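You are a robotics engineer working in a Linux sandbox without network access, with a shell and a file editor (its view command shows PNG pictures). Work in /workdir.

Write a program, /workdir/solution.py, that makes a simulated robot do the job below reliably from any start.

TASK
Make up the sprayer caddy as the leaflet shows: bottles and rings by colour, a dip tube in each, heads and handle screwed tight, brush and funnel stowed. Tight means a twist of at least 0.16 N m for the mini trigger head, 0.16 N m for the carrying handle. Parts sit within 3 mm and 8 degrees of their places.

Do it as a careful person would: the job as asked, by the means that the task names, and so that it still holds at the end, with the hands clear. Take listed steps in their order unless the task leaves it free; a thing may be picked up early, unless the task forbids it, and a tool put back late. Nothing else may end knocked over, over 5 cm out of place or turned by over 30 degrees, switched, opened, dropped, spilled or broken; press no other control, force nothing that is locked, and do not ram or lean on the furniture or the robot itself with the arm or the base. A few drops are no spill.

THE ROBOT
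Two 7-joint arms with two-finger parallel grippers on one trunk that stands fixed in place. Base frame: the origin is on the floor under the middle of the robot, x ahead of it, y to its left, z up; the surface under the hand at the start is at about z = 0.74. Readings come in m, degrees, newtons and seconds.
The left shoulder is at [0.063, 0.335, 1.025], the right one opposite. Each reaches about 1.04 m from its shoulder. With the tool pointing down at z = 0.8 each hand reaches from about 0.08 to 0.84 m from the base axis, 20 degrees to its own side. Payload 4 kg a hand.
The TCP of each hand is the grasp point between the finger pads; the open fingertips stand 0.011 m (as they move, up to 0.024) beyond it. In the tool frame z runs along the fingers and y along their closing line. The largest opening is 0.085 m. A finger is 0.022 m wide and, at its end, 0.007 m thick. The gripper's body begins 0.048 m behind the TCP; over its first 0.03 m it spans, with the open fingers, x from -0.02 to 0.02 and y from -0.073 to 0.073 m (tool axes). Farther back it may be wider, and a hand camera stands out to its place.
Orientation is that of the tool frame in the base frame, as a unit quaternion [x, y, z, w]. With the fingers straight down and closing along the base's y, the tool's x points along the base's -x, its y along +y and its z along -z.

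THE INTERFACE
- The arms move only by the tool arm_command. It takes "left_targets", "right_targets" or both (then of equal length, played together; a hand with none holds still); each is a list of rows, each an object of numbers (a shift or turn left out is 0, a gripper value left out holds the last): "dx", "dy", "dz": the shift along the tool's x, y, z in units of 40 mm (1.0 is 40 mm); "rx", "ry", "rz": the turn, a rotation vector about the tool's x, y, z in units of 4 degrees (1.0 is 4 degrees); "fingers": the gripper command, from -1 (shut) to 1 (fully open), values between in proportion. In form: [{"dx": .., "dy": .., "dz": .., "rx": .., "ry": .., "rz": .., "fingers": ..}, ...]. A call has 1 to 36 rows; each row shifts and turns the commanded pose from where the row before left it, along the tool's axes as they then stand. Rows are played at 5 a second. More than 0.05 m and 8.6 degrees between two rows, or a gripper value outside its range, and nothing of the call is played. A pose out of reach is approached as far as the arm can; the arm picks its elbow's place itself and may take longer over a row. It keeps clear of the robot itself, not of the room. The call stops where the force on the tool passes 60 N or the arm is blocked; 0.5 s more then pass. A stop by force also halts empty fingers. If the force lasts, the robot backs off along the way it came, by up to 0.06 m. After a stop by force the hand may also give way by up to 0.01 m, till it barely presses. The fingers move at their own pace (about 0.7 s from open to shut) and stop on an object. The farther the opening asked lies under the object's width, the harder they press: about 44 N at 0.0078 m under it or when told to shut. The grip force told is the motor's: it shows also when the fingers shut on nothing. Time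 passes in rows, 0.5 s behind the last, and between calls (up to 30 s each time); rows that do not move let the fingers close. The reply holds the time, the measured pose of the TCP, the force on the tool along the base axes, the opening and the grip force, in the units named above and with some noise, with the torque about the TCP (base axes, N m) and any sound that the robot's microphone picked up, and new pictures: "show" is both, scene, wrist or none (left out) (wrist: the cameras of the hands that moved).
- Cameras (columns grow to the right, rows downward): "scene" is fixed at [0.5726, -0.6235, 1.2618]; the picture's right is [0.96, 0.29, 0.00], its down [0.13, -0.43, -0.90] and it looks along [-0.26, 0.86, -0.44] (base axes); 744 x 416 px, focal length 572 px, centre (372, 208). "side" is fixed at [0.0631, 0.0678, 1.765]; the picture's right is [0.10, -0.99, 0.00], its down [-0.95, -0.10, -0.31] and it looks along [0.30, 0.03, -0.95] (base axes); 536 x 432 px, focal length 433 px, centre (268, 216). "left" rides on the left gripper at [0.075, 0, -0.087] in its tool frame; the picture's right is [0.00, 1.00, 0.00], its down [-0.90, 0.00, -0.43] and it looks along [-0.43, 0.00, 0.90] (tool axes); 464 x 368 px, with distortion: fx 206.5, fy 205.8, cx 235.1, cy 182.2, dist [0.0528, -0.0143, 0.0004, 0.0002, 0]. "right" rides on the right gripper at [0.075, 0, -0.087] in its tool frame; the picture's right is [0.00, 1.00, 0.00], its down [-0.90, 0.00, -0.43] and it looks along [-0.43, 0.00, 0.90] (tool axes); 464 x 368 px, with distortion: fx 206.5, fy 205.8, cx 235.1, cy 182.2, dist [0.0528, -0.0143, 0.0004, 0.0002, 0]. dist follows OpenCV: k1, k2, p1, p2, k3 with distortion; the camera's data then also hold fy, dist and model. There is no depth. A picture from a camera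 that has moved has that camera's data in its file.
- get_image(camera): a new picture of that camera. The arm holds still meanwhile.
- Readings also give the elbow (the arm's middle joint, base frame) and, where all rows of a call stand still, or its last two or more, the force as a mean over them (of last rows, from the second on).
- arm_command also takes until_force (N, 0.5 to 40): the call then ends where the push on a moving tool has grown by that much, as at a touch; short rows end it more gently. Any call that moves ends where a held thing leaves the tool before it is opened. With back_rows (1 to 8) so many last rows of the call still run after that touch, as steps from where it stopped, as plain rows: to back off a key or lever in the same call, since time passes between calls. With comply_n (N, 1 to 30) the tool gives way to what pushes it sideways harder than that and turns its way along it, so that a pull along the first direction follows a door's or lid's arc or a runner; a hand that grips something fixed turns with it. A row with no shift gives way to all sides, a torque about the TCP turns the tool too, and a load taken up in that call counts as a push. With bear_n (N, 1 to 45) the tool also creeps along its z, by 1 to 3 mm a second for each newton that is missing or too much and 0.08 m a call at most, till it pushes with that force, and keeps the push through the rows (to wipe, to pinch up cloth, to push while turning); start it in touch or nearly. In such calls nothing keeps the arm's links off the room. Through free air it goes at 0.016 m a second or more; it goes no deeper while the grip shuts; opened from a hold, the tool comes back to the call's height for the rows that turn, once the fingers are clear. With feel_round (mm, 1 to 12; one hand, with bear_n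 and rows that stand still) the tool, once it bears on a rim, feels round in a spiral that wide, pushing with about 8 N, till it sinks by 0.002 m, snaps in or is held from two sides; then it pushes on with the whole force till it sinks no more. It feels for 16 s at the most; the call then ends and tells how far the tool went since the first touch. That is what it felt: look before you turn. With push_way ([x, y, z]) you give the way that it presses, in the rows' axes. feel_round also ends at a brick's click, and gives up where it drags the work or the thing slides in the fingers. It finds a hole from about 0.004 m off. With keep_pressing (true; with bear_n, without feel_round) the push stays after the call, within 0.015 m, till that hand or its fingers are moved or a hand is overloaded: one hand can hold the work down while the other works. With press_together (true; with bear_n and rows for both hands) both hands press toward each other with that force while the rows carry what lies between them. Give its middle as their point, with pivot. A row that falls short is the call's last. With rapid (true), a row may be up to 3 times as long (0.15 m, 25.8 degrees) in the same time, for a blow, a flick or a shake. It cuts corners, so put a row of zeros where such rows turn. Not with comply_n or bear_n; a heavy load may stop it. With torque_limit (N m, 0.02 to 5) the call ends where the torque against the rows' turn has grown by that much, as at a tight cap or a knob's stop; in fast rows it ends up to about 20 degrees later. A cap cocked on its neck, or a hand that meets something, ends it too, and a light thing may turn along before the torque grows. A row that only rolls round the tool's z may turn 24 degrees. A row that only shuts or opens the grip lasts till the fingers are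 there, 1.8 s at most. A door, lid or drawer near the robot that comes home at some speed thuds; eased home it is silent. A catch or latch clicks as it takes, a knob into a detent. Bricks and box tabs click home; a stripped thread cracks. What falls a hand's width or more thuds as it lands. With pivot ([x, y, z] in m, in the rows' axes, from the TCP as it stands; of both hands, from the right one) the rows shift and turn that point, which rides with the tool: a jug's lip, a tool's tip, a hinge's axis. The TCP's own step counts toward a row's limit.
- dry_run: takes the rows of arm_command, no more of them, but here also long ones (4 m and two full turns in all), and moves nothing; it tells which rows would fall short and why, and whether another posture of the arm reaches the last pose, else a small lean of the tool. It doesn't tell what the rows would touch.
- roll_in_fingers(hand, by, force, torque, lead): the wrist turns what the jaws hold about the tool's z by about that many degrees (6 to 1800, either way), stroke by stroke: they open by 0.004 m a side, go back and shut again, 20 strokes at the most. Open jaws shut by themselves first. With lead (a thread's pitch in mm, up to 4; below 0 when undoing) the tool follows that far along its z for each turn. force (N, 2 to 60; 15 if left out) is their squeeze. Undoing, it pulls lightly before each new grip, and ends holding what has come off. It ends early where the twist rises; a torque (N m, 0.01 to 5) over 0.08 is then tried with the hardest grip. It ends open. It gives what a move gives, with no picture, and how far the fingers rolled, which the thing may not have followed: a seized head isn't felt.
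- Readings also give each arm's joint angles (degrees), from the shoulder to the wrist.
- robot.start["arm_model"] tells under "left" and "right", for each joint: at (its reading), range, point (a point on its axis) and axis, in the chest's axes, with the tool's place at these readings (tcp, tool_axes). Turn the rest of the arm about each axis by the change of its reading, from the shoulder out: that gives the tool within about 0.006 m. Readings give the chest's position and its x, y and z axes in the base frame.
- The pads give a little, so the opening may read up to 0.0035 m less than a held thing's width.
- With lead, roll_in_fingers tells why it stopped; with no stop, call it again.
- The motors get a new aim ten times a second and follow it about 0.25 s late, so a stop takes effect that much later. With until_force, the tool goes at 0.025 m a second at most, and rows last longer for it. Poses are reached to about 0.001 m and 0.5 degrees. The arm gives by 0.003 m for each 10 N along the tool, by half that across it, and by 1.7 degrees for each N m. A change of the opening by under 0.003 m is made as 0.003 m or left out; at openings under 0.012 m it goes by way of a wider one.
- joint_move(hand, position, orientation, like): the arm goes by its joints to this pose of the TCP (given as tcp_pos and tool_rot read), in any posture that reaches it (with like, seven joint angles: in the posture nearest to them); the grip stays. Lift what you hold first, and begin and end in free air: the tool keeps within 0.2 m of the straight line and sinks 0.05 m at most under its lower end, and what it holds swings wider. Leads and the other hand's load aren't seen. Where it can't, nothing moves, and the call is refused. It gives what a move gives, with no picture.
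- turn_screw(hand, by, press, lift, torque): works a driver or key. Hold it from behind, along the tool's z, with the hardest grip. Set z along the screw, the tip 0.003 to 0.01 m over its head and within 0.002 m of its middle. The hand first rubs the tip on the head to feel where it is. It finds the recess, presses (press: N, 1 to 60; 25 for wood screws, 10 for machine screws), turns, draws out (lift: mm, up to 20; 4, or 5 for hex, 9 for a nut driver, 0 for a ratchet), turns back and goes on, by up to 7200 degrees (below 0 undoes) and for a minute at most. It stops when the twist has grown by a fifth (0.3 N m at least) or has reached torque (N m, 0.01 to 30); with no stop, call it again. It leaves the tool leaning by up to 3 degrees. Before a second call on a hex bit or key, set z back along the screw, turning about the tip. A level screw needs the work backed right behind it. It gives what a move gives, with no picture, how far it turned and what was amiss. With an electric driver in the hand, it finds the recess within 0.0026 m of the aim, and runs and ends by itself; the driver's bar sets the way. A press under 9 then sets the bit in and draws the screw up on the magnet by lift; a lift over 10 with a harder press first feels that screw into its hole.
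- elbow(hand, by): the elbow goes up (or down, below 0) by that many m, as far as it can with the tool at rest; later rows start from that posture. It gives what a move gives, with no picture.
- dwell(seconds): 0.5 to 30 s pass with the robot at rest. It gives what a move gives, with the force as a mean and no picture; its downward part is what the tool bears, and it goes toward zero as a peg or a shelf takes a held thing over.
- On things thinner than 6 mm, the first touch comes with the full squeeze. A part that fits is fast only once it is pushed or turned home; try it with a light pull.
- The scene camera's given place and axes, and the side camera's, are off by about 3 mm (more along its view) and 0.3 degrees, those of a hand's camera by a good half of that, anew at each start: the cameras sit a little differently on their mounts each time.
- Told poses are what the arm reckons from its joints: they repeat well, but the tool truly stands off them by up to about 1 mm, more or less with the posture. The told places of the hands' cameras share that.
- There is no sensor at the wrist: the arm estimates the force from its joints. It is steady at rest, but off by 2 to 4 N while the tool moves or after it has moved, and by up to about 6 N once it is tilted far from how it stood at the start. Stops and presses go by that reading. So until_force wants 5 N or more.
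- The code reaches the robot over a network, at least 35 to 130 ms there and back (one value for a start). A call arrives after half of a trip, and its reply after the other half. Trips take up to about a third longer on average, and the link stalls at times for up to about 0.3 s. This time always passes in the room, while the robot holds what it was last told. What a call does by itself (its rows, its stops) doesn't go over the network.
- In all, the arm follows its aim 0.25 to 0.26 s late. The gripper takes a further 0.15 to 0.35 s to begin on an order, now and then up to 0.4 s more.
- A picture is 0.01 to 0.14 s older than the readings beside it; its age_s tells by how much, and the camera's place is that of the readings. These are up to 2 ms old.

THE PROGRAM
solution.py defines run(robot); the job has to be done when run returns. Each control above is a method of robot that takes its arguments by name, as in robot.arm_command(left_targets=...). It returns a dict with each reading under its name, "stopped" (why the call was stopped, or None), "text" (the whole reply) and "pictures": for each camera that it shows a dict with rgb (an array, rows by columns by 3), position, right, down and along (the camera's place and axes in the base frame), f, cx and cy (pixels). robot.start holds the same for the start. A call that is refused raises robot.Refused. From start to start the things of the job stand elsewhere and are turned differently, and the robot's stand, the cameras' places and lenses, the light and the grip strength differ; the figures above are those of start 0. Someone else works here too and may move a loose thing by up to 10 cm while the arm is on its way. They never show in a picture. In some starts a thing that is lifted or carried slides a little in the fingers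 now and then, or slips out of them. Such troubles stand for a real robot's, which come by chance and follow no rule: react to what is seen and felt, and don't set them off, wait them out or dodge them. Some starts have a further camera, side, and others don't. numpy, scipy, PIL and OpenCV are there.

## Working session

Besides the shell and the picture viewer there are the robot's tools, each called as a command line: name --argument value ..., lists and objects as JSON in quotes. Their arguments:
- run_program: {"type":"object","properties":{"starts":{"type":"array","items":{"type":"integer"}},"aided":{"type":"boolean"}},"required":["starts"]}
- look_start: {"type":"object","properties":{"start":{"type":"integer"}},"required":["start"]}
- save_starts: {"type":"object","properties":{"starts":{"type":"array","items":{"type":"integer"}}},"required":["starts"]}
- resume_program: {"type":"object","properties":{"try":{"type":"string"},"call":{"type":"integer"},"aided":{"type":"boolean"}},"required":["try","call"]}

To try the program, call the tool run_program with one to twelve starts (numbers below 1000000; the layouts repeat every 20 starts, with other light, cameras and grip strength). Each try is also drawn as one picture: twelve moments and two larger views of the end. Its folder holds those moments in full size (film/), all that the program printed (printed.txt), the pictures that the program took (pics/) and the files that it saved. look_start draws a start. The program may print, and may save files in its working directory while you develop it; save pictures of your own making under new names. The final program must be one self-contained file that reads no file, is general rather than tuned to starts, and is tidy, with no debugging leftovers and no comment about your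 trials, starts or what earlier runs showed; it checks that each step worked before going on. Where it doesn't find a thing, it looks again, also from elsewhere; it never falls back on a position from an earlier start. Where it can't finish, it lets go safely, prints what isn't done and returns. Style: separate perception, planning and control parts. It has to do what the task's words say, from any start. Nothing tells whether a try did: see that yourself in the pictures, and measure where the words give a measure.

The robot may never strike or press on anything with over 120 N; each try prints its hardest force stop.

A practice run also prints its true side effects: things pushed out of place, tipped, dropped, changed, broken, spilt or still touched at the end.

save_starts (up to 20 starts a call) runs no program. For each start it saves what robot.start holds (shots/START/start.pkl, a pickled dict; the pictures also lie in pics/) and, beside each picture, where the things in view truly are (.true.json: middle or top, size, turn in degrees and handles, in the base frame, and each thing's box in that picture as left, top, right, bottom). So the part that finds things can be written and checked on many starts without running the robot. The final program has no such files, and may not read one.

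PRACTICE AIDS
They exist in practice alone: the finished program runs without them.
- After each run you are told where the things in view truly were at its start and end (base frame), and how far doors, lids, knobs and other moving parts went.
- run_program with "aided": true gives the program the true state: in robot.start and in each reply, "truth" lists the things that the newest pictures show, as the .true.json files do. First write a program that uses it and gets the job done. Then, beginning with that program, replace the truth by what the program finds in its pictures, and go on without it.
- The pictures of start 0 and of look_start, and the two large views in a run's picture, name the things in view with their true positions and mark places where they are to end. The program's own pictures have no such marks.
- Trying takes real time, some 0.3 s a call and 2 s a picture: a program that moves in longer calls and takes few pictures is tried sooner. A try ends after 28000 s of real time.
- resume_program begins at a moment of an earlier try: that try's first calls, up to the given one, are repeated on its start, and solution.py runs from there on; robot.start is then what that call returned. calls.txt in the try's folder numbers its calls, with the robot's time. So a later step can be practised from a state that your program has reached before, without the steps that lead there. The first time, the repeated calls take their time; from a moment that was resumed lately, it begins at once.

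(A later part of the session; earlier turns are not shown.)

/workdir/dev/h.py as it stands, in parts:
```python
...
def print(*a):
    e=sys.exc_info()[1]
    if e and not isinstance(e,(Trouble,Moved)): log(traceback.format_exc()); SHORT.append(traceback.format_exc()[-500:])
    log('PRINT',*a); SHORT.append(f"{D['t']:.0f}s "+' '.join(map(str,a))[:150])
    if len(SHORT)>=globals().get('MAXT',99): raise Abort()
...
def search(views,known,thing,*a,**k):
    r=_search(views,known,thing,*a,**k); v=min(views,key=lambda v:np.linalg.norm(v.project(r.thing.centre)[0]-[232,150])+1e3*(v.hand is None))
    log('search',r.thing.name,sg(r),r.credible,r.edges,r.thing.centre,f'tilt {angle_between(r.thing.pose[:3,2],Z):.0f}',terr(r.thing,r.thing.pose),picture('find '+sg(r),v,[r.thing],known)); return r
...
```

```bash
cd /workdir && python3 - <<'E'
import re
L=open('runs/037_start63/log.txt').read().split('\n')
i=[k for k,l in enumerate(L) if ' slack ' in l][1]
j=[k for k,l in enumerate(L) if (' slack ' in l or ' tight ' in l) and k>i][0]
for l in L[i-3:j+1]:
    if '. off' not in l and ' wind ' not in l: print(re.sub(r' u\d+ +','  ',l)[:170].replace('arm_c ','').replace("'",""))
    elif ' wind ' in l: print('      W',l.split()[4])
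E
```

```text
1225s c699  . l 3 {bear_n: 18.0} [0.5775 0.0979 0.8854] F [-6.9, 1.7, 20.1] Mz 0.36 w 0.018 19.5 q [  8  47 -32  73  24  67  59]
      W 730.1
1225s c699  slack head from -76 turned 730 spin -10
1233s c700  . l 36 {bear_n: 8} [0.5773 0.0994 0.8877] F [-5.0, 2.3, 9.4] Mz -0.01 w 0.018 20.0 q [  40   45   32   74  -24   68 -156]
      W 480.6
1234s c701  . l 4 {bear_n: 8} [0.5774 0.0988 0.888 ] F [-4.4, 1.8, 9.0] Mz 0.03 w 0.018 18.9 q [  42   46   35   74  -26   68 -165]
      W 470.5
1235s c702  . l 1  [0.5771 0.0989 0.888 ] F [-2.7, 0.5, 2.4] Mz 0.06 w 0.018 19.5 q [  42   46   35   74  -26   68 -165]
1237s c703  . l 1  [0.5771 0.0987 0.8854] F [0.3, -0.9, -1.0] Mz 0.0 w 0.0853 0.2 q [  42   46   35   74  -26   68 -165]
1238s c704  . l 1  [0.5776 0.0981 0.8854] F [-0.1, 0.0, -0.5] Mz 0.05 w 0.0853 0.1 q [  42   46   34   75  -26   68 -165]
1243s c705  . l 24  [0.5775 0.0992 0.8879] F [-1.2, -0.4, -0.1] Mz 0.17 w 0.0853 0.0 q [19 43 -9 73  7 64 -9]
1245s c706  . l 1  [0.5775 0.0992 0.8882] F [-1.8, 0.5, 0.9] Mz 0.14 w 0.018 19.1 q [19 43 -9 73  7 64 -9]
1251s c707  . l 26 {bear_n: 8} [0.5772 0.0992 0.8895] F [-3.4, 1.2, 8.3] Mz 0.04 w 0.018 19.2 q [  42   45   36   75  -27   68 -164]
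      W 291.0
1252s c708  . l 1  [0.5769 0.0993 0.8895] F [-1.7, -0.3, 3.7] Mz 0.08 w 0.018 18.9 q [  43   45   36   75  -27   68 -164]
1254s c709  . l 1  [0.5768 0.0994 0.8896] F [-0.6, -0.6, -1.3] Mz 0.08 w 0.0853 0.2 q [  43   45   36   75  -27   68 -164]
1254s c710  . l 1  [0.5782 0.0995 0.8863] F [-1.8, -1.6, 0.3] Mz 0.13 w 0.0853 0.1 q [  42   46   36   75  -27   68 -164]
1260s c711  . l 24  [0.5769 0.0976 0.8899] F [-1.0, -1.2, -0.9] Mz 0.1 w 0.0853 0.1 q [20 43 -8 73  6 65 -8]
1262s c712  . l 1  [0.5769 0.0977 0.8898] F [-1.3, -1.1, -1.6] Mz 0.11 w 0.018 18.8 q [20 43 -8 73  6 65 -8]
1268s c713  . l 26 {bear_n: 8} [0.5772 0.0988 0.8909] F [-4.0, 2.7, 8.2] Mz 0.33 w 0.018 18.6 q [  43   46   37   74  -27   69 -164]
      W 110.9
1268s c714  . l 1  [0.577  0.0987 0.891 ] F [-2.9, 2.0, 3.1] Mz 0.35 w 0.018 19.1 q [  43   46   37   74  -27   69 -165]
1270s c715  . l 1  [0.5769 0.0987 0.8911] F [-2.9, 0.4, -1.7] Mz 0.38 w 0.0853 0.1 q [  43   46   37   74  -27   69 -165]
1271s c716  . l 1  [0.5764 0.0977 0.8879] F [-1.4, 0.2, -0.3] Mz 0.33 w 0.0853 0.1 q [  43   46   37   74  -27   69 -164]
1277s c717  . l 24  [0.5779 0.0977 0.8907] F [-2.4, -1.0, -1.4] Mz 0.28 w 0.0853 0.0 q [20 43 -7 73  5 65 -7]
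1279s c718  . l 1  [0.5783 0.0983 0.8914] F [-1.6, -0.8, 1.5] Mz 0.26 w 0.018 18.8 q [20 43 -7 73  5 65 -7]
1280s c719  . l 1  [0.5783 0.0984 0.8914] F [-1.7, -1.0, 0.1] Mz 0.26 w 0.018 19.0 q [20 43 -7 73  5 65 -7]
1284s c720  . l 21  [0.5782 0.0998 0.8933] F [-3.1, 0.1, 0.5] Mz 0.26 w 0.018 19.1 q [  38   44   28   74  -21   67 -129]
      W -30.2
1285s c721  . l 1  [0.578  0.0997 0.8968] F [-2.1, -0.4, -1.4] Mz 0.24 w 0.018 19.2 q [  38   43   28   74  -21   67 -130]
1287s c722  . l 7  [0.5784 0.0989 0.8962] F [-1.3, 0.1, 0.1] Mz 0.23 w 0.018 19.1 q [  35   43   21   73  -15   67 -103]
      W -0.1
1289s c723  . l 9 {until_force: 7.0} [0.5782 0.0997 0.8926] F [-1.9, 1.6, 1.1] Mz 0.17 w 0.018 18.7 q [  34   43   21   74  -16   66 -103] stopped in row 8 (left 
1292s c724  . l 8 {bear_n: 18.0} [0.5786 0.0998 0.8923] F [-5.6, 4.1, 17.9] Mz 0.14 w 0.018 19.1 q [  34   43   21   74  -16   66 -103]
1301s c725  . l 36 {bear_n: 12, torque_limit: 0.35} [0.5764 0.0977 0.8896] F [-4.5, -0.5, 12.5] Mz 0.14 w 0.018 18.7 q [  4  49 -41  73  32  69 114]
      W 250.0
1302s c726  . l 1  [0.5763 0.0975 0.8897] F [-3.1, 0.3, 6.0] Mz 0.14 w 0.018 19.0 q [  4  49 -40  73  32  69 114]
1302s c726  THREAD True sunk 2.9 wound 250
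1303s c727  . l 2  [0.5764 0.0975 0.8897] F [-3.0, 0.3, 5.3] Mz 0.15 w 0.018 18.9 q [  4  49 -40  73  32  69 114]
1306s c728  . l 9 {bear_n: 12, torque_limit: 0.35} [0.5761 0.0988 0.8893] F [-3.7, 1.3, 12.5] Mz 0.19 w 0.018 18.6 q [  0  52 -51  73  40  73 158]
      W 299.9
1306s c729  . l 1  [0.5761 0.0989 0.8894] F [-2.0, -0.3, 5.6] Mz 0.15 w 0.018 19.0 q [  0  52 -51  73  40  73 158]
1308s c730  . l 1  [0.576  0.0989 0.8894] F [-0.5, -1.5, -1.8] Mz 0.17 w 0.0848 0.0 q [  0  52 -51  73  40  73 158]
1309s c731  . l 1  [0.5776 0.0984 0.8859] F [-2.2, -1.0, 0.1] Mz 0.16 w 0.0848 0.0 q [  0  53 -51  73  40  73 158]
1315s c732  . l 24  [0.5774 0.0987 0.8893] F [-1.2, 1.1, -0.9] Mz 0.24 w 0.0848 0.0 q [20 43 -8 73  6 65  2]
1316s c733  . l 1  [0.5775 0.0989 0.8896] F [-2.4, -0.1, -0.6] Mz 0.22 w 0.018 28.2 q [20 43 -8 73  6 65  2]
1323s c734  . l 26 {bear_n: 12, torque_limit: 0.35} [0.578  0.0979 0.8877] F [-1.1, 0.9, 13.8] Mz 0.17 w 0.018 28.1 q [  1  52 -50  72  40  73 159]
      W 479.5
1324s c735  . l 1  [0.578  0.0978 0.8877] F [-0.5, 0.4, 6.2] Mz 0.13 w 0.018 27.5 q [  1  52 -50  72  40  73 159]
1326s c736  . l 1  [0.5778 0.0979 0.8877] F [0.1, -0.3, 0.5] Mz 0.12 w 0.0853 0.0 q [  1  52 -50  72  40  73 159]
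1327s c737  . l 1  [0.5774 0.0988 0.8844] F [-1.2, -1.2, 0.0] Mz 0.19 w 0.0853 0.0 q [  1  52 -50  73  40  72 159]
1332s c738  . l 24  [0.5772 0.0983 0.8874] F [-2.3, -0.5, -0.2] Mz 0.29 w 0.0853 0.1 q [20 43 -7 73  5 65  2]
1334s c739  . l 1  [0.5773 0.0986 0.8879] F [-1.8, 0.5, 0.1] Mz 0.27 w 0.018 19.2 q [20 43 -7 73  5 65  2]
1341s c740  . l 26 {bear_n: 12, torque_limit: 0.35} [0.5781 0.0978 0.8861] F [-4.1, 0.1, 12.0] Mz 0.21 w 0.018 19.9 q [  1  52 -50  72  39  72 159]
      W 659.4
1342s c741  . l 1  [0.578  0.0977 0.8862] F [-3.8, 0.4, 6.5] Mz 0.21 w 0.018 18.8 q [  1  52 -50  72  39  72 159]
1344s c742  . l 1  [0.5778 0.0977 0.8863] F [-2.3, -0.4, -0.9] Mz 0.19 w 0.0853 0.1 q [  1  52 -50  72  39  72 159]
1344s c743  . l 1  [0.5774 0.0985 0.8815] F [-1.8, 1.0, 0.2] Mz 0.19 w 0.0853 0.0 q [  1  52 -49  73  39  72 159]
1350s c744  . l 24  [0.5772 0.0982 0.8867] F [-0.8, -0.7, -0.5] Mz 0.18 w 0.0853 0.0 q [20 43 -6 73  5 64  2]
1352s c745  . l 1  [0.5776 0.0986 0.8869] F [-1.5, -0.5, -1.1] Mz 0.19 w 0.018 19.4 q [20 43 -6 73  5 64  3]
1353s c746  . l 4 {bear_n: 18.0} [0.5786 0.0982 0.8868] F [-4.7, 0.9, 19.1] Mz 0.21 w 0.018 19.3 q [20 43 -6 73  5 64  3]
1355s c747  . l 5 {bear_n: 18.0} [0.5789 0.0982 0.8865] F [-6.2, 0.8, 17.5] Mz 0.27 w 0.018 19.0 q [19 43 -9 73  6 64 11]
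      W 669.2
1356s c748  . l 5 {bear_n: 18.0} [0.5788 0.0979 0.8864] F [-5.4, 0.8, 17.8] Mz 0.09 w 0.018 19.1 q [ 18  44 -11  73   8  64  19]
      W 679.0
1358s c749  . l 5 {bear_n: 18.0} [0.5787 0.098  0.886 ] F [-4.6, 1.1, 19.0] Mz 0.31 w 0.018 19.7 q [ 17  44 -14  73  10  64  28]
      W 689.1
1360s c750  . l 5 {bear_n: 18.0} [0.5788 0.0981 0.8859] F [-5.5, 1.1, 16.8] Mz 0.34 w 0.018 19.3 q [ 15  44 -16  73  12  65  37]
      W 699.2
1361s c751  . l 5 {bear_n: 18.0} [0.5784 0.098  0.8857] F [-5.9, 2.5, 18.1] Mz 0.27 w 0.018 19.2 q [ 14  44 -19  73  14  65  45]
      W 709.2
1362s c752  . l 3 {bear_n: 18.0} [0.5786 0.0979 0.8857] F [-5.6, 2.3, 19.4] Mz 0.39 w 0.018 19.2 q [ 14  45 -20  73  15  65  49]
      W 713.3
1364s c753  . l 3 {bear_n: 18.0} [0.5785 0.0979 0.8856] F [-5.9, 2.3, 20.6] Mz 0.36 w 0.018 19.0 q [ 13  45 -21  73  16  65  52]
      W 717.2
1365s c754  . l 3 {bear_n: 18.0} [0.5784 0.0984 0.8856] F [-5.1, 1.8, 18.2] Mz 0.33 w 0.018 18.9 q [ 13  45 -22  73  17  65  56]
      W 721.2
1366s c755  . l 3 {bear_n: 18.0} [0.578  0.0986 0.8854] F [-6.2, 1.0, 17.7] Mz 0.37 w 0.018 19.3 q [ 12  45 -23  73  18  65  59]
      W 725.0
1367s c756  . l 3 {bear_n: 18.0} [0.5776 0.0989 0.8854] F [-4.8, 0.6, 17.5] Mz 0.39 w 0.018 19.1 q [ 12  45 -24  73  18  66  62]
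      W 728.9
1367s c756  slack head from -250 turned 729 spin -9
```

```bash
cd /workdir && cat > dev/t91.py <<'E'
import re,glob,numpy as np
rows=[]
num=r'(-?[\d.]+(?:e-?\d+)?)'
for f in sorted(glob.glob('runs/037_*/log.txt'))+sorted(glob.glob('runs/03[0-3]_*/log.txt')):
    L=open(f).read().split('\n'); ev=[]; k=0; pocket=None; wound=0
    for l in L:
        if 'FIT head' in l: pocket=l.split()[7]; hand=l.split()[9]; k=0; ev=[]; wound=0
        m=re.search(r'\. arm_c (\w) (\d+) (\{.*?\})? ?\[(.*?)\] F \[(.*?)\] Mz (\S+) w (\S+) (\S+) q \[(.*?)\]',l)
        if m: ev.append(dict(n=int(m[2]),opt=m[3] or '',p=np.array(m[4].split(),float),F=np.array(m[5].split(','),float),M=float(m[6]),w=float(m[7]),g=float(m[8]),q=np.array(m[9].split(),float),wound=wound))
        if '  wind ' in l:
            wound=float(l.split()[4]); ev[-1]['wound']=wound; ev[-1]['wind']=1
        if (' slack head' in l or ' tight head' in l) and pocket:
            end=int(l.split()[8]); early=' tight ' in l and end<733
            i=max(j for j,e in enumerate(ev) if e['n']==8 and '18' in e['opt'] and 'wind' not in e) if any(e['n']==8 and '18' in e['opt'] and 'wind' not in e for e in ev) else None
            if i is not None:
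                E=ev[i:]; rel=[b['wound'] for a,b in zip(E,E[1:]) if a['w']<.03<b['w']]
                W=[e for e in E if 'wind' in e]; last=[e for e in W if 690<e['wound']<722]
                if last and rel:
                  rows.append(dict(run=f[5:16],pocket=pocket,k=k,early=early,rel=rel,first=W[0]['wound'],nrel=len(rel),lastrel=max([r for r in rel if r<715] or [0]),firstrel=rel[0],
                    Ftouch=ev[i-1]['F'][2],Fpress=E[0]['F'][2],Flat0=np.hypot(*(E[0]['F'][:2]-ev[i-2]['F'][:2])),Flat1=np.hypot(*W[0]['F'][:2]),FlatL=np.hypot(*np.mean([e['F'][:2] for e in last],0)),
                    drift=1e3*np.linalg.norm(E[0]['p'][:2]-np.mean([e['p'][:2] for e in last],0)),drift1=1e3*np.linalg.norm(E[0]['p'][:2]-W[0]['p'][:2]),
                    sunk=1e3*(E[0]['p'][2]-W[0]['p'][2])-W[0]['wound']/120,dz=1e3*(ev[i-1]['p'][2]-E[0]['p'][2]),z0=E[0]['p'][2]*1e3,zL=last[-1]['p'][2]*1e3,g0=E[0]['g'],gL=last[-1]['g'],q7=last[-1]['q'][6],q70=E[0]['q'][6],x=E[0]['p'][0],y=E[0]['p'][1],left=hand=='left',FzL=np.mean([e['F'][2] for e in last])))
            k+=1; ev=[]
y=np.array([r['early'] for r in rows]); print(len(y),y.mean())
for key in rows[0]:
    if key in('run','pocket','early','rel'): continue
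    x=np.array([r[key] for r in rows],float)
    if x.std()==0: continue
    o=np.argsort(x+np.random.rand(len(x))*1e-9); print(f'{key:9s} z={np.corrcoef(x,y)[0,1]*len(y)**.5:5.1f} ',' | '.join(f'{np.median(x[c]):.1f}:{y[c].mean():.2f}' for c in np.array_split(o,6)))
for p in('red','green','blue','yellow'): print(p,np.mean([r['early'] for r in rows if r['pocket']==p]).round(2),end=' ')
print()
for k in range(7): print(k,sum(r['early'] for r in rows if r['k']==k),sum(r['k']==k for r in rows),end='; ')
import pickle; pickle.dump(rows,open('/tmp/rows.pkl','wb'))
E
python3 dev/t91.py
```

```text
152 0.3157894736842105
k         z= -2.1  0.0:0.27 | 0.0:0.46 | 1.0:0.44 | 1.0:0.16 | 3.0:0.36 | 4.0:0.20
first     z=  0.9  209.9:0.15 | 249.5:0.31 | 249.6:0.36 | 249.8:0.24 | 249.9:0.36 | 250.1:0.48
nrel      z=  0.1  3.0:0.31 | 3.0:0.35 | 3.0:0.28 | 3.0:0.36 | 3.0:0.36 | 3.0:0.24
lastrel   z=  1.9  570.0:0.19 | 649.3:0.35 | 659.4:0.40 | 660.0:0.28 | 660.3:0.28 | 679.8:0.40
firstrel  z=  0.7  210.0:0.23 | 289.4:0.38 | 299.6:0.24 | 309.5:0.40 | 310.1:0.28 | 329.6:0.36
Ftouch    z=  1.2  -0.5:0.27 | 0.3:0.23 | 1.0:0.28 | 1.4:0.32 | 1.8:0.48 | 2.4:0.32
Fpress    z= -0.8  16.4:0.27 | 16.8:0.31 | 17.5:0.40 | 17.9:0.36 | 18.4:0.28 | 18.9:0.28
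Flat0     z= -1.3  1.9:0.38 | 2.6:0.35 | 3.4:0.32 | 3.9:0.36 | 4.5:0.16 | 5.2:0.32
Flat1     z=  1.1  0.6:0.31 | 1.2:0.35 | 1.8:0.24 | 2.4:0.16 | 3.3:0.44 | 4.6:0.40
FlatL     z=  2.6  2.0:0.15 | 3.1:0.38 | 3.7:0.12 | 4.3:0.28 | 4.9:0.44 | 5.8:0.52
drift     z= -0.9  0.4:0.23 | 0.7:0.38 | 1.0:0.52 | 1.3:0.36 | 1.6:0.12 | 2.1:0.28
drift1    z= -0.4  0.4:0.38 | 0.8:0.23 | 1.3:0.36 | 1.8:0.36 | 2.2:0.20 | 3.0:0.36
sunk      z= -0.2  -0.1:0.31 | 0.1:0.31 | 0.2:0.28 | 0.4:0.28 | 0.5:0.40 | 0.8:0.32
dz        z=  0.2  0.1:0.35 | 0.3:0.19 | 0.3:0.36 | 0.4:0.32 | 0.5:0.20 | 0.8:0.48
z0        z=  1.9  891.7:0.46 | 892.2:0.15 | 892.5:0.24 | 894.2:0.08 | 895.7:0.44 | 896.4:0.52
zL        z=  2.4  885.1:0.27 | 885.5:0.23 | 885.7:0.40 | 886.1:0.08 | 886.6:0.44 | 888.5:0.48
g0        z= -0.2  16.6:0.31 | 18.9:0.38 | 23.8:0.44 | 25.7:0.20 | 26.4:0.12 | 30.0:0.44
gL        z= -0.2  16.8:0.23 | 19.2:0.46 | 23.3:0.24 | 25.4:0.32 | 26.2:0.32 | 33.5:0.32
q7        z=  2.6  -130.0:0.19 | 42.5:0.31 | 48.0:0.40 | 54.0:0.32 | 59.0:0.28 | 74.0:0.40
q70       z= -1.8  -119.5:0.46 | -113.0:0.31 | -106.0:0.20 | -101.0:0.40 | -96.0:0.32 | 37.0:0.20
x         z= -0.8  0.5:0.42 | 0.5:0.31 | 0.5:0.20 | 0.5:0.32 | 0.6:0.32 | 0.6:0.32
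y         z=  0.6  0.0:0.42 | 0.1:0.15 | 0.1:0.32 | 0.1:0.48 | 0.2:0.12 | 0.2:0.40
left      z=  2.7  0.0:0.08 | 1.0:0.38 | 1.0:0.28 | 1.0:0.32 | 1.0:0.44 | 1.0:0.40
FzL       z=  0.2  17.4:0.27 | 17.7:0.23 | 18.0:0.32 | 18.3:0.52 | 18.6:0.32 | 19.1:0.24
red 0.29 green 0.34 blue 0.36 yellow 0.28 
0 27 64; 1 6 29; 2 5 21; 3 6 16; 4 4 10; 5 0 6; 6 0 6; 
```

```bash
cd /workdir && python3 - <<'E'
import glob,ast
for f in sorted(glob.glob('runs/036_*/log.txt'))[:7]:
    print(f[5:16])
    for l in open(f):
        if ' TRU ' in l:
            t=ast.literal_eval(l.split(' TRU ')[1]); o=t[8]
            if t[0]=='off': continue
            print('  ',t[0][:8].ljust(8),t[2],'tool',t[6],t[7],' '.join(f"{k}:{v[1]}/{v[2]}" for k,v in o.items()), [o[k][0] for k in('ring',) if k in o])
E
```

```text
036_start41
   end      780.9 tool -126.6 0.8853 caddy:-85.0/0 bottle:-88.0/0 ring:80.0/0 tube:100.0/0 [[0.608, 0.185, 0.828]]
   on same  0.0 tool 114.7 0.8925 caddy:-86.0/0 bottle:-86.0/2 ring:82.0/2 tube:104.0/2 [[0.606, 0.182, 0.829]]
   end      721.0 tool -65.9 0.8863 caddy:-99.0/0 bottle:-102.0/3 ring:67.0/3 tube:88.0/3 [[0.611, 0.183, 0.829]]
   on gentl 0.0 tool -64.9 0.8928 caddy:-99.0/0 bottle:-100.0/2 ring:68.0/2 tube:89.0/2 [[0.602, 0.186, 0.829]]
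   end      757.1 tool -102.2 0.8855 caddy:-116.0/0 bottle:-119.0/1 ring:49.0/1 tube:66.0/1 [[0.609, 0.176, 0.829]]
   on side  0.0 tool -65.1 0.8923 caddy:-116.0/0 bottle:-116.0/0 ring:53.0/0 tube:68.0/0 [[0.609, 0.178, 0.828]]
   end      751.2 tool -96.0 0.8851 caddy:-116.0/0 bottle:-119.0/0 ring:49.0/0 tube:61.0/0 [[0.609, 0.177, 0.828]]
   on yaw 0 0.0 tool -110.0 0.8921 caddy:-116.0/0 bottle:-116.0/1 ring:53.0/1 tube:65.0/1 [[0.607, 0.178, 0.828]]
   end      751.0 tool -140.8 0.8853 caddy:-116.0/0 bottle:-120.0/1 ring:50.0/1 tube:58.0/1 [[0.607, 0.178, 0.829]]
   end      739.3 tool -129.4 0.8853 caddy:-116.0/0 bottle:-119.0/0 ring:50.0/0 tube:57.0/1 [[0.608, 0.177, 0.828]]
036_start42
   end      756.9 tool -114.4 0.8853 caddy:-82.0/0 bottle:5.0/0 ring:-41.0/0 tube:-61.0/0 head:-113.0/0 [[0.626, 0.103, 0.828]]
   on same  0.0 tool -77.2 0.8919 caddy:-82.0/0 bottle:8.0/1 ring:-38.0/1 tube:-57.0/1 head:-77.0/1 [[0.625, 0.102, 0.828]]
   end      745.3 tool -101.8 0.8855 caddy:-82.0/0 bottle:5.0/0 ring:-41.0/0 tube:-63.0/0 head:-101.0/0 [[0.625, 0.102, 0.828]]
   on gentl 0.0 tool -76.4 0.8926 caddy:-82.0/0 bottle:8.0/1 ring:-38.0/1 tube:-56.0/1 head:-76.0/1 [[0.623, 0.103, 0.829]]
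   end      750.9 tool -107.2 0.8853 caddy:-82.0/0 bottle:5.0/0 ring:-42.0/0 tube:-62.0/0 head:-106.0/0 [[0.625, 0.102, 0.828]]
   on side  0.0 tool -76.9 0.8921 caddy:-82.0/0 bottle:8.0/1 ring:-40.0/1 tube:-58.0/1 head:-77.0/1 [[0.628, 0.102, 0.828]]
   end      722.1 tool -79.5 0.8859 caddy:-82.0/0 bottle:7.0/0 ring:-40.0/0 tube:-60.0/0 head:-79.0/0 [[0.627, 0.102, 0.828]]
   on yaw 0 0.0 tool -122.0 0.8919 caddy:-82.0/0 bottle:9.0/0 ring:-37.0/0 tube:-57.0/0 head:-122.0/0 [[0.625, 0.102, 0.828]]
   end      720.9 tool -122.9 0.8858 caddy:-82.0/0 bottle:4.0/0 ring:-43.0/0 tube:-63.0/0 head:-122.0/0 [[0.625, 0.101, 0.828]]
   end      721.0 tool -123.1 0.8857 caddy:-82.0/0 bottle:4.0/0 ring:-43.0/0 tube:-67.0/0 head:-122.0/0 [[0.625, 0.101, 0.828]]
036_start43
   end      727.3 tool -97.7 0.8877 caddy:-98.0/0 bottle:-101.0/0 ring:-129.0/0 tube:110.0/0 [[0.579, 0.103, 0.828]]
   on same  0.0 tool 89.8 0.8925 caddy:-98.0/0 bottle:-98.0/1 ring:-127.0/1 tube:114.0/1 [[0.578, 0.098, 0.828]]
   end      715.4 tool -85.4 0.8854 caddy:-98.0/0 bottle:-102.0/0 ring:-130.0/0 tube:112.0/0 [[0.577, 0.1, 0.828]]
   on gentl 0.0 tool -90.2 0.8924 caddy:-98.0/0 bottle:-99.0/0 ring:-126.0/0 tube:116.0/0 [[0.577, 0.099, 0.829]]
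   end      757.3 tool -127.4 0.8854 caddy:-105.0/0 bottle:-108.0/0 ring:-136.0/0 tube:103.0/0 [[0.58, 0.101, 0.828]]
   on side  0.0 tool 90.2 0.8922 caddy:-105.0/0 bottle:-105.0/1 ring:-133.0/1 tube:108.0/1 [[0.58, 0.1, 0.828]]
   end      745.3 tool -114.7 0.8855 caddy:-105.0/0 bottle:-109.0/0 ring:-136.0/0 tube:101.0/0 [[0.579, 0.1, 0.828]]
   on yaw 0 0.0 tool 45.6 0.8919 caddy:-105.0/0 bottle:-105.0/0 ring:-134.0/0 tube:105.0/0 [[0.578, 0.1, 0.828]]
   end      715.4 tool -129.8 0.8855 caddy:-105.0/0 bottle:-109.0/0 ring:-137.0/0 tube:101.0/0 [[0.578, 0.101, 0.828]]
   end      750.9 tool -165.4 0.8852 caddy:-106.0/0 bottle:-109.0/0 ring:-137.0/0 tube:97.0/0 [[0.579, 0.1, 0.828]]
036_start44
   end      715.4 tool -86.3 0.8862 caddy:88.0/0 bottle:175.0/0 ring:34.0/0 tube:119.0/0 [[0.605, 0.221, 0.828]]
   on same  0.0 tool 89.5 0.8913 caddy:89.0/0 bottle:179.0/1 ring:36.0/1 tube:125.0/1 [[0.605, 0.225, 0.828]]
   end      751.4 tool -121.8 0.8852 caddy:89.0/0 bottle:176.0/0 ring:33.0/0 tube:119.0/0 [[0.605, 0.223, 0.828]]
   on gentl 0.0 tool 89.0 0.8921 caddy:89.0/0 bottle:179.0/0 ring:36.0/0 tube:128.0/0 [[0.604, 0.222, 0.828]]
   end      751.6 tool -122.5 0.8849 caddy:89.0/0 bottle:175.0/0 ring:35.0/0 tube:121.0/0 [[0.606, 0.224, 0.828]]
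   on side  0.0 tool 88.9 0.8914 caddy:89.0/0 bottle:179.0/1 ring:39.0/1 tube:127.0/1 [[0.607, 0.223, 0.828]]
   end      768.6 tool -139.3 0.885 caddy:85.0/0 bottle:172.0/0 ring:32.0/0 tube:115.0/0 [[0.605, 0.224, 0.828]]
   on yaw 0 0.0 tool 44.3 0.8917 caddy:87.0/0 bottle:177.0/0 ring:37.0/0 tube:128.0/0 [[0.605, 0.225, 0.828]]
   end      721.1 tool 43.4 0.8857 caddy:87.0/0 bottle:173.0/0 ring:33.0/0 tube:122.0/0 [[0.605, 0.224, 0.828]]
   end      721.0 tool 43.2 0.8854 caddy:87.0/0 bottle:173.0/0 ring:33.0/0 tube:122.0/0 [[0.605, 0.223, 0.828]]
036_start45
   end      751.2 tool -123.0 0.8854 caddy:-92.0/0 bottle:-95.0/0 ring:144.0/0 tube:122.0/0 head:-122.0/0 [[0.488, 0.038, 0.828]]
   on same  0.0 tool 88.1 0.8916 caddy:-91.0/0 bottle:-91.0/0 ring:149.0/0 tube:134.0/0 head:-92.0/0 [[0.488, 0.04, 0.828]]
   end      721.2 tool -92.9 0.8857 caddy:-91.0/0 bottle:-95.0/0 ring:145.0/0 tube:128.0/0 head:-92.0/0 [[0.488, 0.039, 0.828]]
   on gentl 0.0 tool 88.4 0.893 caddy:-92.0/0 bottle:-91.0/1 ring:148.0/1 tube:133.0/1 head:-92.0/1 [[0.487, 0.041, 0.829]]
   end      715.3 tool -87.0 0.8858 caddy:-92.0/0 bottle:-95.0/0 ring:145.0/0 tube:129.0/0 head:-87.0/0 [[0.488, 0.039, 0.828]]
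   on side  0.0 tool 88.1 0.8918 caddy:-91.0/0 bottle:-91.0/1 ring:148.0/1 tube:132.0/1 head:-92.0/1 [[0.489, 0.04, 0.828]]
   end      757.1 tool -128.9 0.8852 caddy:-91.0/0 bottle:-95.0/0 ring:143.0/0 tube:126.0/0 head:-125.0/0 [[0.488, 0.039, 0.828]]
   on yaw 0 0.0 tool 43.2 0.8919 caddy:-92.0/0 bottle:-92.0/0 ring:146.0/0 tube:131.0/0 head:-137.0/0 [[0.489, 0.04, 0.828]]
   end      715.8 tool -132.5 0.8856 caddy:-92.0/0 bottle:-95.0/0 ring:144.0/0 tube:126.0/0 head:-132.0/0 [[0.489, 0.039, 0.828]]
   end      751.3 tool -167.9 0.8852 caddy:-92.0/0 bottle:-95.0/0 ring:144.0/0 tube:121.0/0 head:-167.0/0 [[0.489, 0.04, 0.828]]
036_start46
   end      756.9 tool -126.4 0.8881 caddy:-90.0/0 bottle:-3.0/0 ring:69.0/0 tube:115.0/0 head:-125.0/0 [[0.426, 0.05, 0.828]]
   on same  0.0 tool 90.3 0.8926 caddy:-90.0/0 bottle:0.0/0 ring:72.0/0 tube:118.0/0 head:-90.0/0 [[0.426, 0.053, 0.828]]
   end      720.8 tool -90.5 0.8854 caddy:-90.0/0 bottle:-4.0/0 ring:68.0/0 tube:114.0/0 head:-89.0/0 [[0.425, 0.052, 0.828]]
   on gentl 0.0 tool 90.0 0.8919 caddy:-90.0/0 bottle:1.0/0 ring:74.0/0 tube:119.0/0 head:-90.0/0 [[0.425, 0.052, 0.829]]
   end      763.1 tool -133.5 0.885 caddy:-94.0/0 bottle:-8.0/0 ring:66.0/0 tube:106.0/0 head:-132.0/0 [[0.427, 0.051, 0.828]]
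   on side  0.0 tool 88.9 0.8916 caddy:-95.0/0 bottle:-5.0/0 ring:68.0/0 tube:115.0/0 head:-91.0/0 [[0.427, 0.054, 0.828]]
   end      757.4 tool -128.2 0.8851 caddy:-98.0/0 bottle:-11.0/0 ring:61.0/0 tube:105.0/0 head:-127.0/0 [[0.427, 0.051, 0.828]]
   on yaw 0 0.0 tool 44.2 0.8916 caddy:-99.0/0 bottle:-9.0/1 ring:61.0/1 tube:111.0/1 head:-136.0/1 [[0.427, 0.053, 0.828]]
   end      757.1 tool -172.5 0.8851 caddy:-101.0/0 bottle:-14.0/0 ring:55.0/0 tube:102.0/0 head:-171.0/0 [[0.427, 0.051, 0.828]]
   end      751.2 tool -166.9 0.8854 caddy:-102.0/0 bottle:-16.0/0 ring:53.0/0 tube:100.0/0 head:-166.0/1 [[0.427, 0.05, 0.828]]
036_start47
   end      756.9 tool -147.2 0.8863 caddy:-110.0/0 bottle:-23.0/1 ring:143.0/1 tube:63.0/1 [[0.504, 0.113, 0.829]]
   on same  0.0 tool 69.8 0.8934 caddy:-110.0/0 bottle:-20.0/1 ring:147.0/1 tube:72.0/1 [[0.502, 0.111, 0.828]]
   end      721.2 tool -111.6 0.8865 caddy:-110.0/0 bottle:-23.0/0 ring:144.0/0 tube:68.0/1 [[0.503, 0.113, 0.828]]
   on gentl 0.0 tool 70.5 0.8927 caddy:-109.0/0 bottle:-19.0/0 ring:147.0/0 tube:72.0/0 [[0.503, 0.112, 0.829]]
   end      745.0 tool -134.5 0.8867 caddy:-109.0/0 bottle:-23.0/0 ring:144.0/0 tube:65.0/0 [[0.504, 0.112, 0.828]]
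   on side  0.0 tool 70.6 0.8924 caddy:-109.0/0 bottle:-19.0/1 ring:147.0/1 tube:70.0/1 [[0.506, 0.112, 0.828]]
   end      745.3 tool -134.6 0.8861 caddy:-109.0/0 bottle:-22.0/0 ring:144.0/0 tube:64.0/0 [[0.505, 0.112, 0.828]]
   on yaw 0 0.0 tool 25.8 0.8923 caddy:-109.0/0 bottle:-19.0/1 ring:148.0/1 tube:69.0/1 [[0.505, 0.112, 0.828]]
   end      757.0 tool 169.1 0.8861 caddy:-109.0/0 bottle:-23.0/0 ring:144.0/0 tube:61.0/0 [[0.504, 0.111, 0.828]]
   end      756.9 tool 168.9 0.8867 caddy:-109.0/0 bottle:-23.0/0 ring:144.0/0 tube:58.0/0 [[0.504, 0.111, 0.828]]
```

```bash
cd /workdir && ls dev/exp*.py && tail -32 dev/exp2.py 2>/dev/null | cut -c1-220; for d in runs/034_* runs/035_*; do echo "== $d $(head -c 300 $d/printed.txt | head -1 | cut -c1-100)"; grep -h "CLASS\|CURVE\|PROBE" $d/log.txt | cut -c1-260 | head -4; done | head -90
```

```text
dev/exp1.py
dev/exp2.py
dev/exp3.py
    for x in j.scene.slots:
        if (x.kind=='ring' and x.pocket in('green',)) or (x.kind=='tube' and x.pocket in('green','red')): x.done=True
def _risen(self,slot,view,rise):
    ring, evidence = self.slot("ring", slot.pocket).part or self.slot("bottle", slot.pocket).part, Evidence([view], self.others(*self.resting))
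    low, high = (evidence.match(ring, shifted(ring.pose, height * Z)[None])[0][0] for height in (0, rise))
    return high > low
Scene.has_risen=_risen
def tru(self,slot,hand,axis,tag):
    b=self.body; r=b.robot.get_image(camera=hand); out={}
    for t in D['truth']:
        k=t['name'].split()[-1]
        if k=='caddy' or np.linalg.norm(np.array(t['centre'][:2])-axis[:2])<.025: out[k]=(t['centre'],t.get('yaw'),t.get('tilt'),t.get('foot_top_z'))
    log('TRU',repr((tag,slot.pocket,round(slot.wound,1),b.twist(hand),b.opening(hand),b.push(hand),round(heading(b.tool(hand)[:3,0]),1),round(b.tool(hand)[2,3],4),out)))
_wind=Hands.wind
def _w(self,slot,hand,axis,*a,**k):
    if slot.wound==0: tru(self,slot,hand,axis,'start')
    _wind(self,slot,hand,axis,*a,**k); tru(self,slot,hand,axis,'wind')
Hands.wind=_w
_tighten=Hands.tighten
def _probe(self,slot,hand,axis):
    _tighten(self,slot,hand,axis); b=self.body
    def step(deg,n,tag):
        aim,before=b.aims[hand],heading(b.tool(hand)[:3,0])
        b.play(hand,[shifted(turned(aim,Z,-deg,axis),-slot.fit.thread*deg/slot.fit.winding*Z)],still=3,bear_n=n)
        a=wrap(before-heading(b.tool(hand)[:3,0])); slot.wound+=a; slot.spin-=a; tru(self,slot,hand,axis,tag); return b.twist(hand)
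    log('PROBE',slot.pocket,f'{slot.wound:.0f}')
    if slot.pocket=='blue':
        b.play(hand,[],still=6,bear_n=38); tw=[]
        while len(tw)<7 and sum(tw[-2:])<1.6: tw.append(step(4,38,'hard'))
        b.play(hand,[],still=6,bear_n=18)
    for k in range(9): step(-4,18,'back')
Hands.tighten=_probe
== runs/034_start45 1114s Trouble: the head slipped out of the left hand.
600s c374 u61 PROBE green 721
811s c500 u67 PROBE yellow 807
1043s c647 u75 PROBE red 721
1430s c882 u105 PROBE blue 729
== runs/034_start46 1259s Not done: handle, funnel, brush. 
589s c365 u66 PROBE green 745
834s c519 u74 PROBE yellow 818
1006s c618 u80 PROBE red 721
1206s c741 u88 PROBE blue 728
== runs/034_start47 414s Trouble: the tube slipped out of the right hand.
623s c382 u68 PROBE green 753
937s c605 u76 PROBE yellow 736
1137s c723 u82 PROBE red 725
1292s c818 u88 PROBE blue 725
== runs/034_start49 474s Trouble: the head slipped out of the right hand.
794s c534 u76 PROBE red 717
986s c650 u81 PROBE blue 728
1178s c765 u88 PROBE green 717
1379s c882 u98 PROBE yellow 740
== runs/034_start50 687s Trouble: the right hand did not get hold of the head.
598s c356 u59 PROBE green 745
815s c486 u67 PROBE red 717
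1057s c609 u77 PROBE blue 729
1351s c794 u91 PROBE yellow 737
== runs/034_start51 272s Not where it was: green ring.
603s c382 u65 PROBE green 717
810s c504 u72 PROBE red 719
999s c620 u79 PROBE blue 729
1172s c720 u85 PROBE yellow 740
== runs/034_start57 1187s Not done: handle, funnel, brush. 
580s c361 u57 PROBE green 745
786s c485 u62 PROBE yellow 725
946s c579 u66 PROBE red 721
1134s c690 u72 PROBE blue 728
== runs/034_start58 305s Trouble: the ring at the green pocket does not go in.
754s c479 u65 PROBE green 715
949s c589 u71 PROBE yellow 736
1154s c714 u76 PROBE red 717
1407s c857 u89 PROBE blue 728
== runs/034_start59 1230s Not done: handle, funnel, brush. 
589s c368 u58 PROBE green 745
794s c497 u64 PROBE yellow 830
992s c623 u69 PROBE red 717
1177s c735 u76 PROBE blue 728
== runs/035_start41 1086s Not done: handle, funnel, brush. 
588s c384 u65 PROBE green 729
761s c508 u75 PROBE yellow 745
914s c631 u82 PROBE red 787
1048s c724 u89 PROBE blue 721
== runs/035_start42 314s Trouble: the ring at the yellow pocket does not go in.
742s c474 u71 PROBE green 727
934s c609 u79 PROBE yellow 741
1117s c745 u87 PROBE red 811
1290s c865 u94 PROBE blue 721
== runs/035_start44 435s Not where it was: head.
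688s c429 u77 PROBE green 729
870s c550 u86 PROBE yellow 741
1071s c692 u95 PROBE red 782
1272s c822 u105 PROBE blue 721
== runs/035_start46 398s Trouble: the ring at the blue pocket does not go in.
656s c425 u73 PROBE green 729
836s c553 u81 PROBE yellow 745
1051s c698 u93 PROBE red 729
1203s c805 u100 PROBE blue 753
== runs/035_start47 686s Trouble: the head slipped out of the right hand.
641s c408 u65 PROBE green 725
844s c551 u77 PROBE red 741
985s c658 u84 PROBE blue 749
1196s c810 u100 PROBE yellow 749
== runs/035_start49 381s Trouble: the ring at the blue pocket does not go in.
650s c435 u72 PROBE green 724
823s c556 u82 PROBE yellow 745
992s c676 u91 PROBE red 733
1280s c895 u100 PROBE blue 737
== runs/035_start50 719s Not where it was: head.
684s c419 u70 PROBE green 724
864s c549 u81 PROBE red 760
1098s c682 u97 PROBE blue 717
1348s c847 u109 PROBE yellow 721
== runs/035_start51 188s Trouble: the red bottle slipped out of the left hand.
707s c452 u75 PROBE green 728
890s c575 u85 PROBE red 729
1076s c714 u94 PROBE blue 757
1261s c855 u105 PROBE yellow 749
== runs/035_start57 323s Trouble: the left hand did not get hold of the red ring.
666s c438 u66 PROBE green 725
838s c559 u73 PROBE yellow 745
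983s c663 u80 PROBE red 741
1149s c784 u87 PROBE blue 741
```

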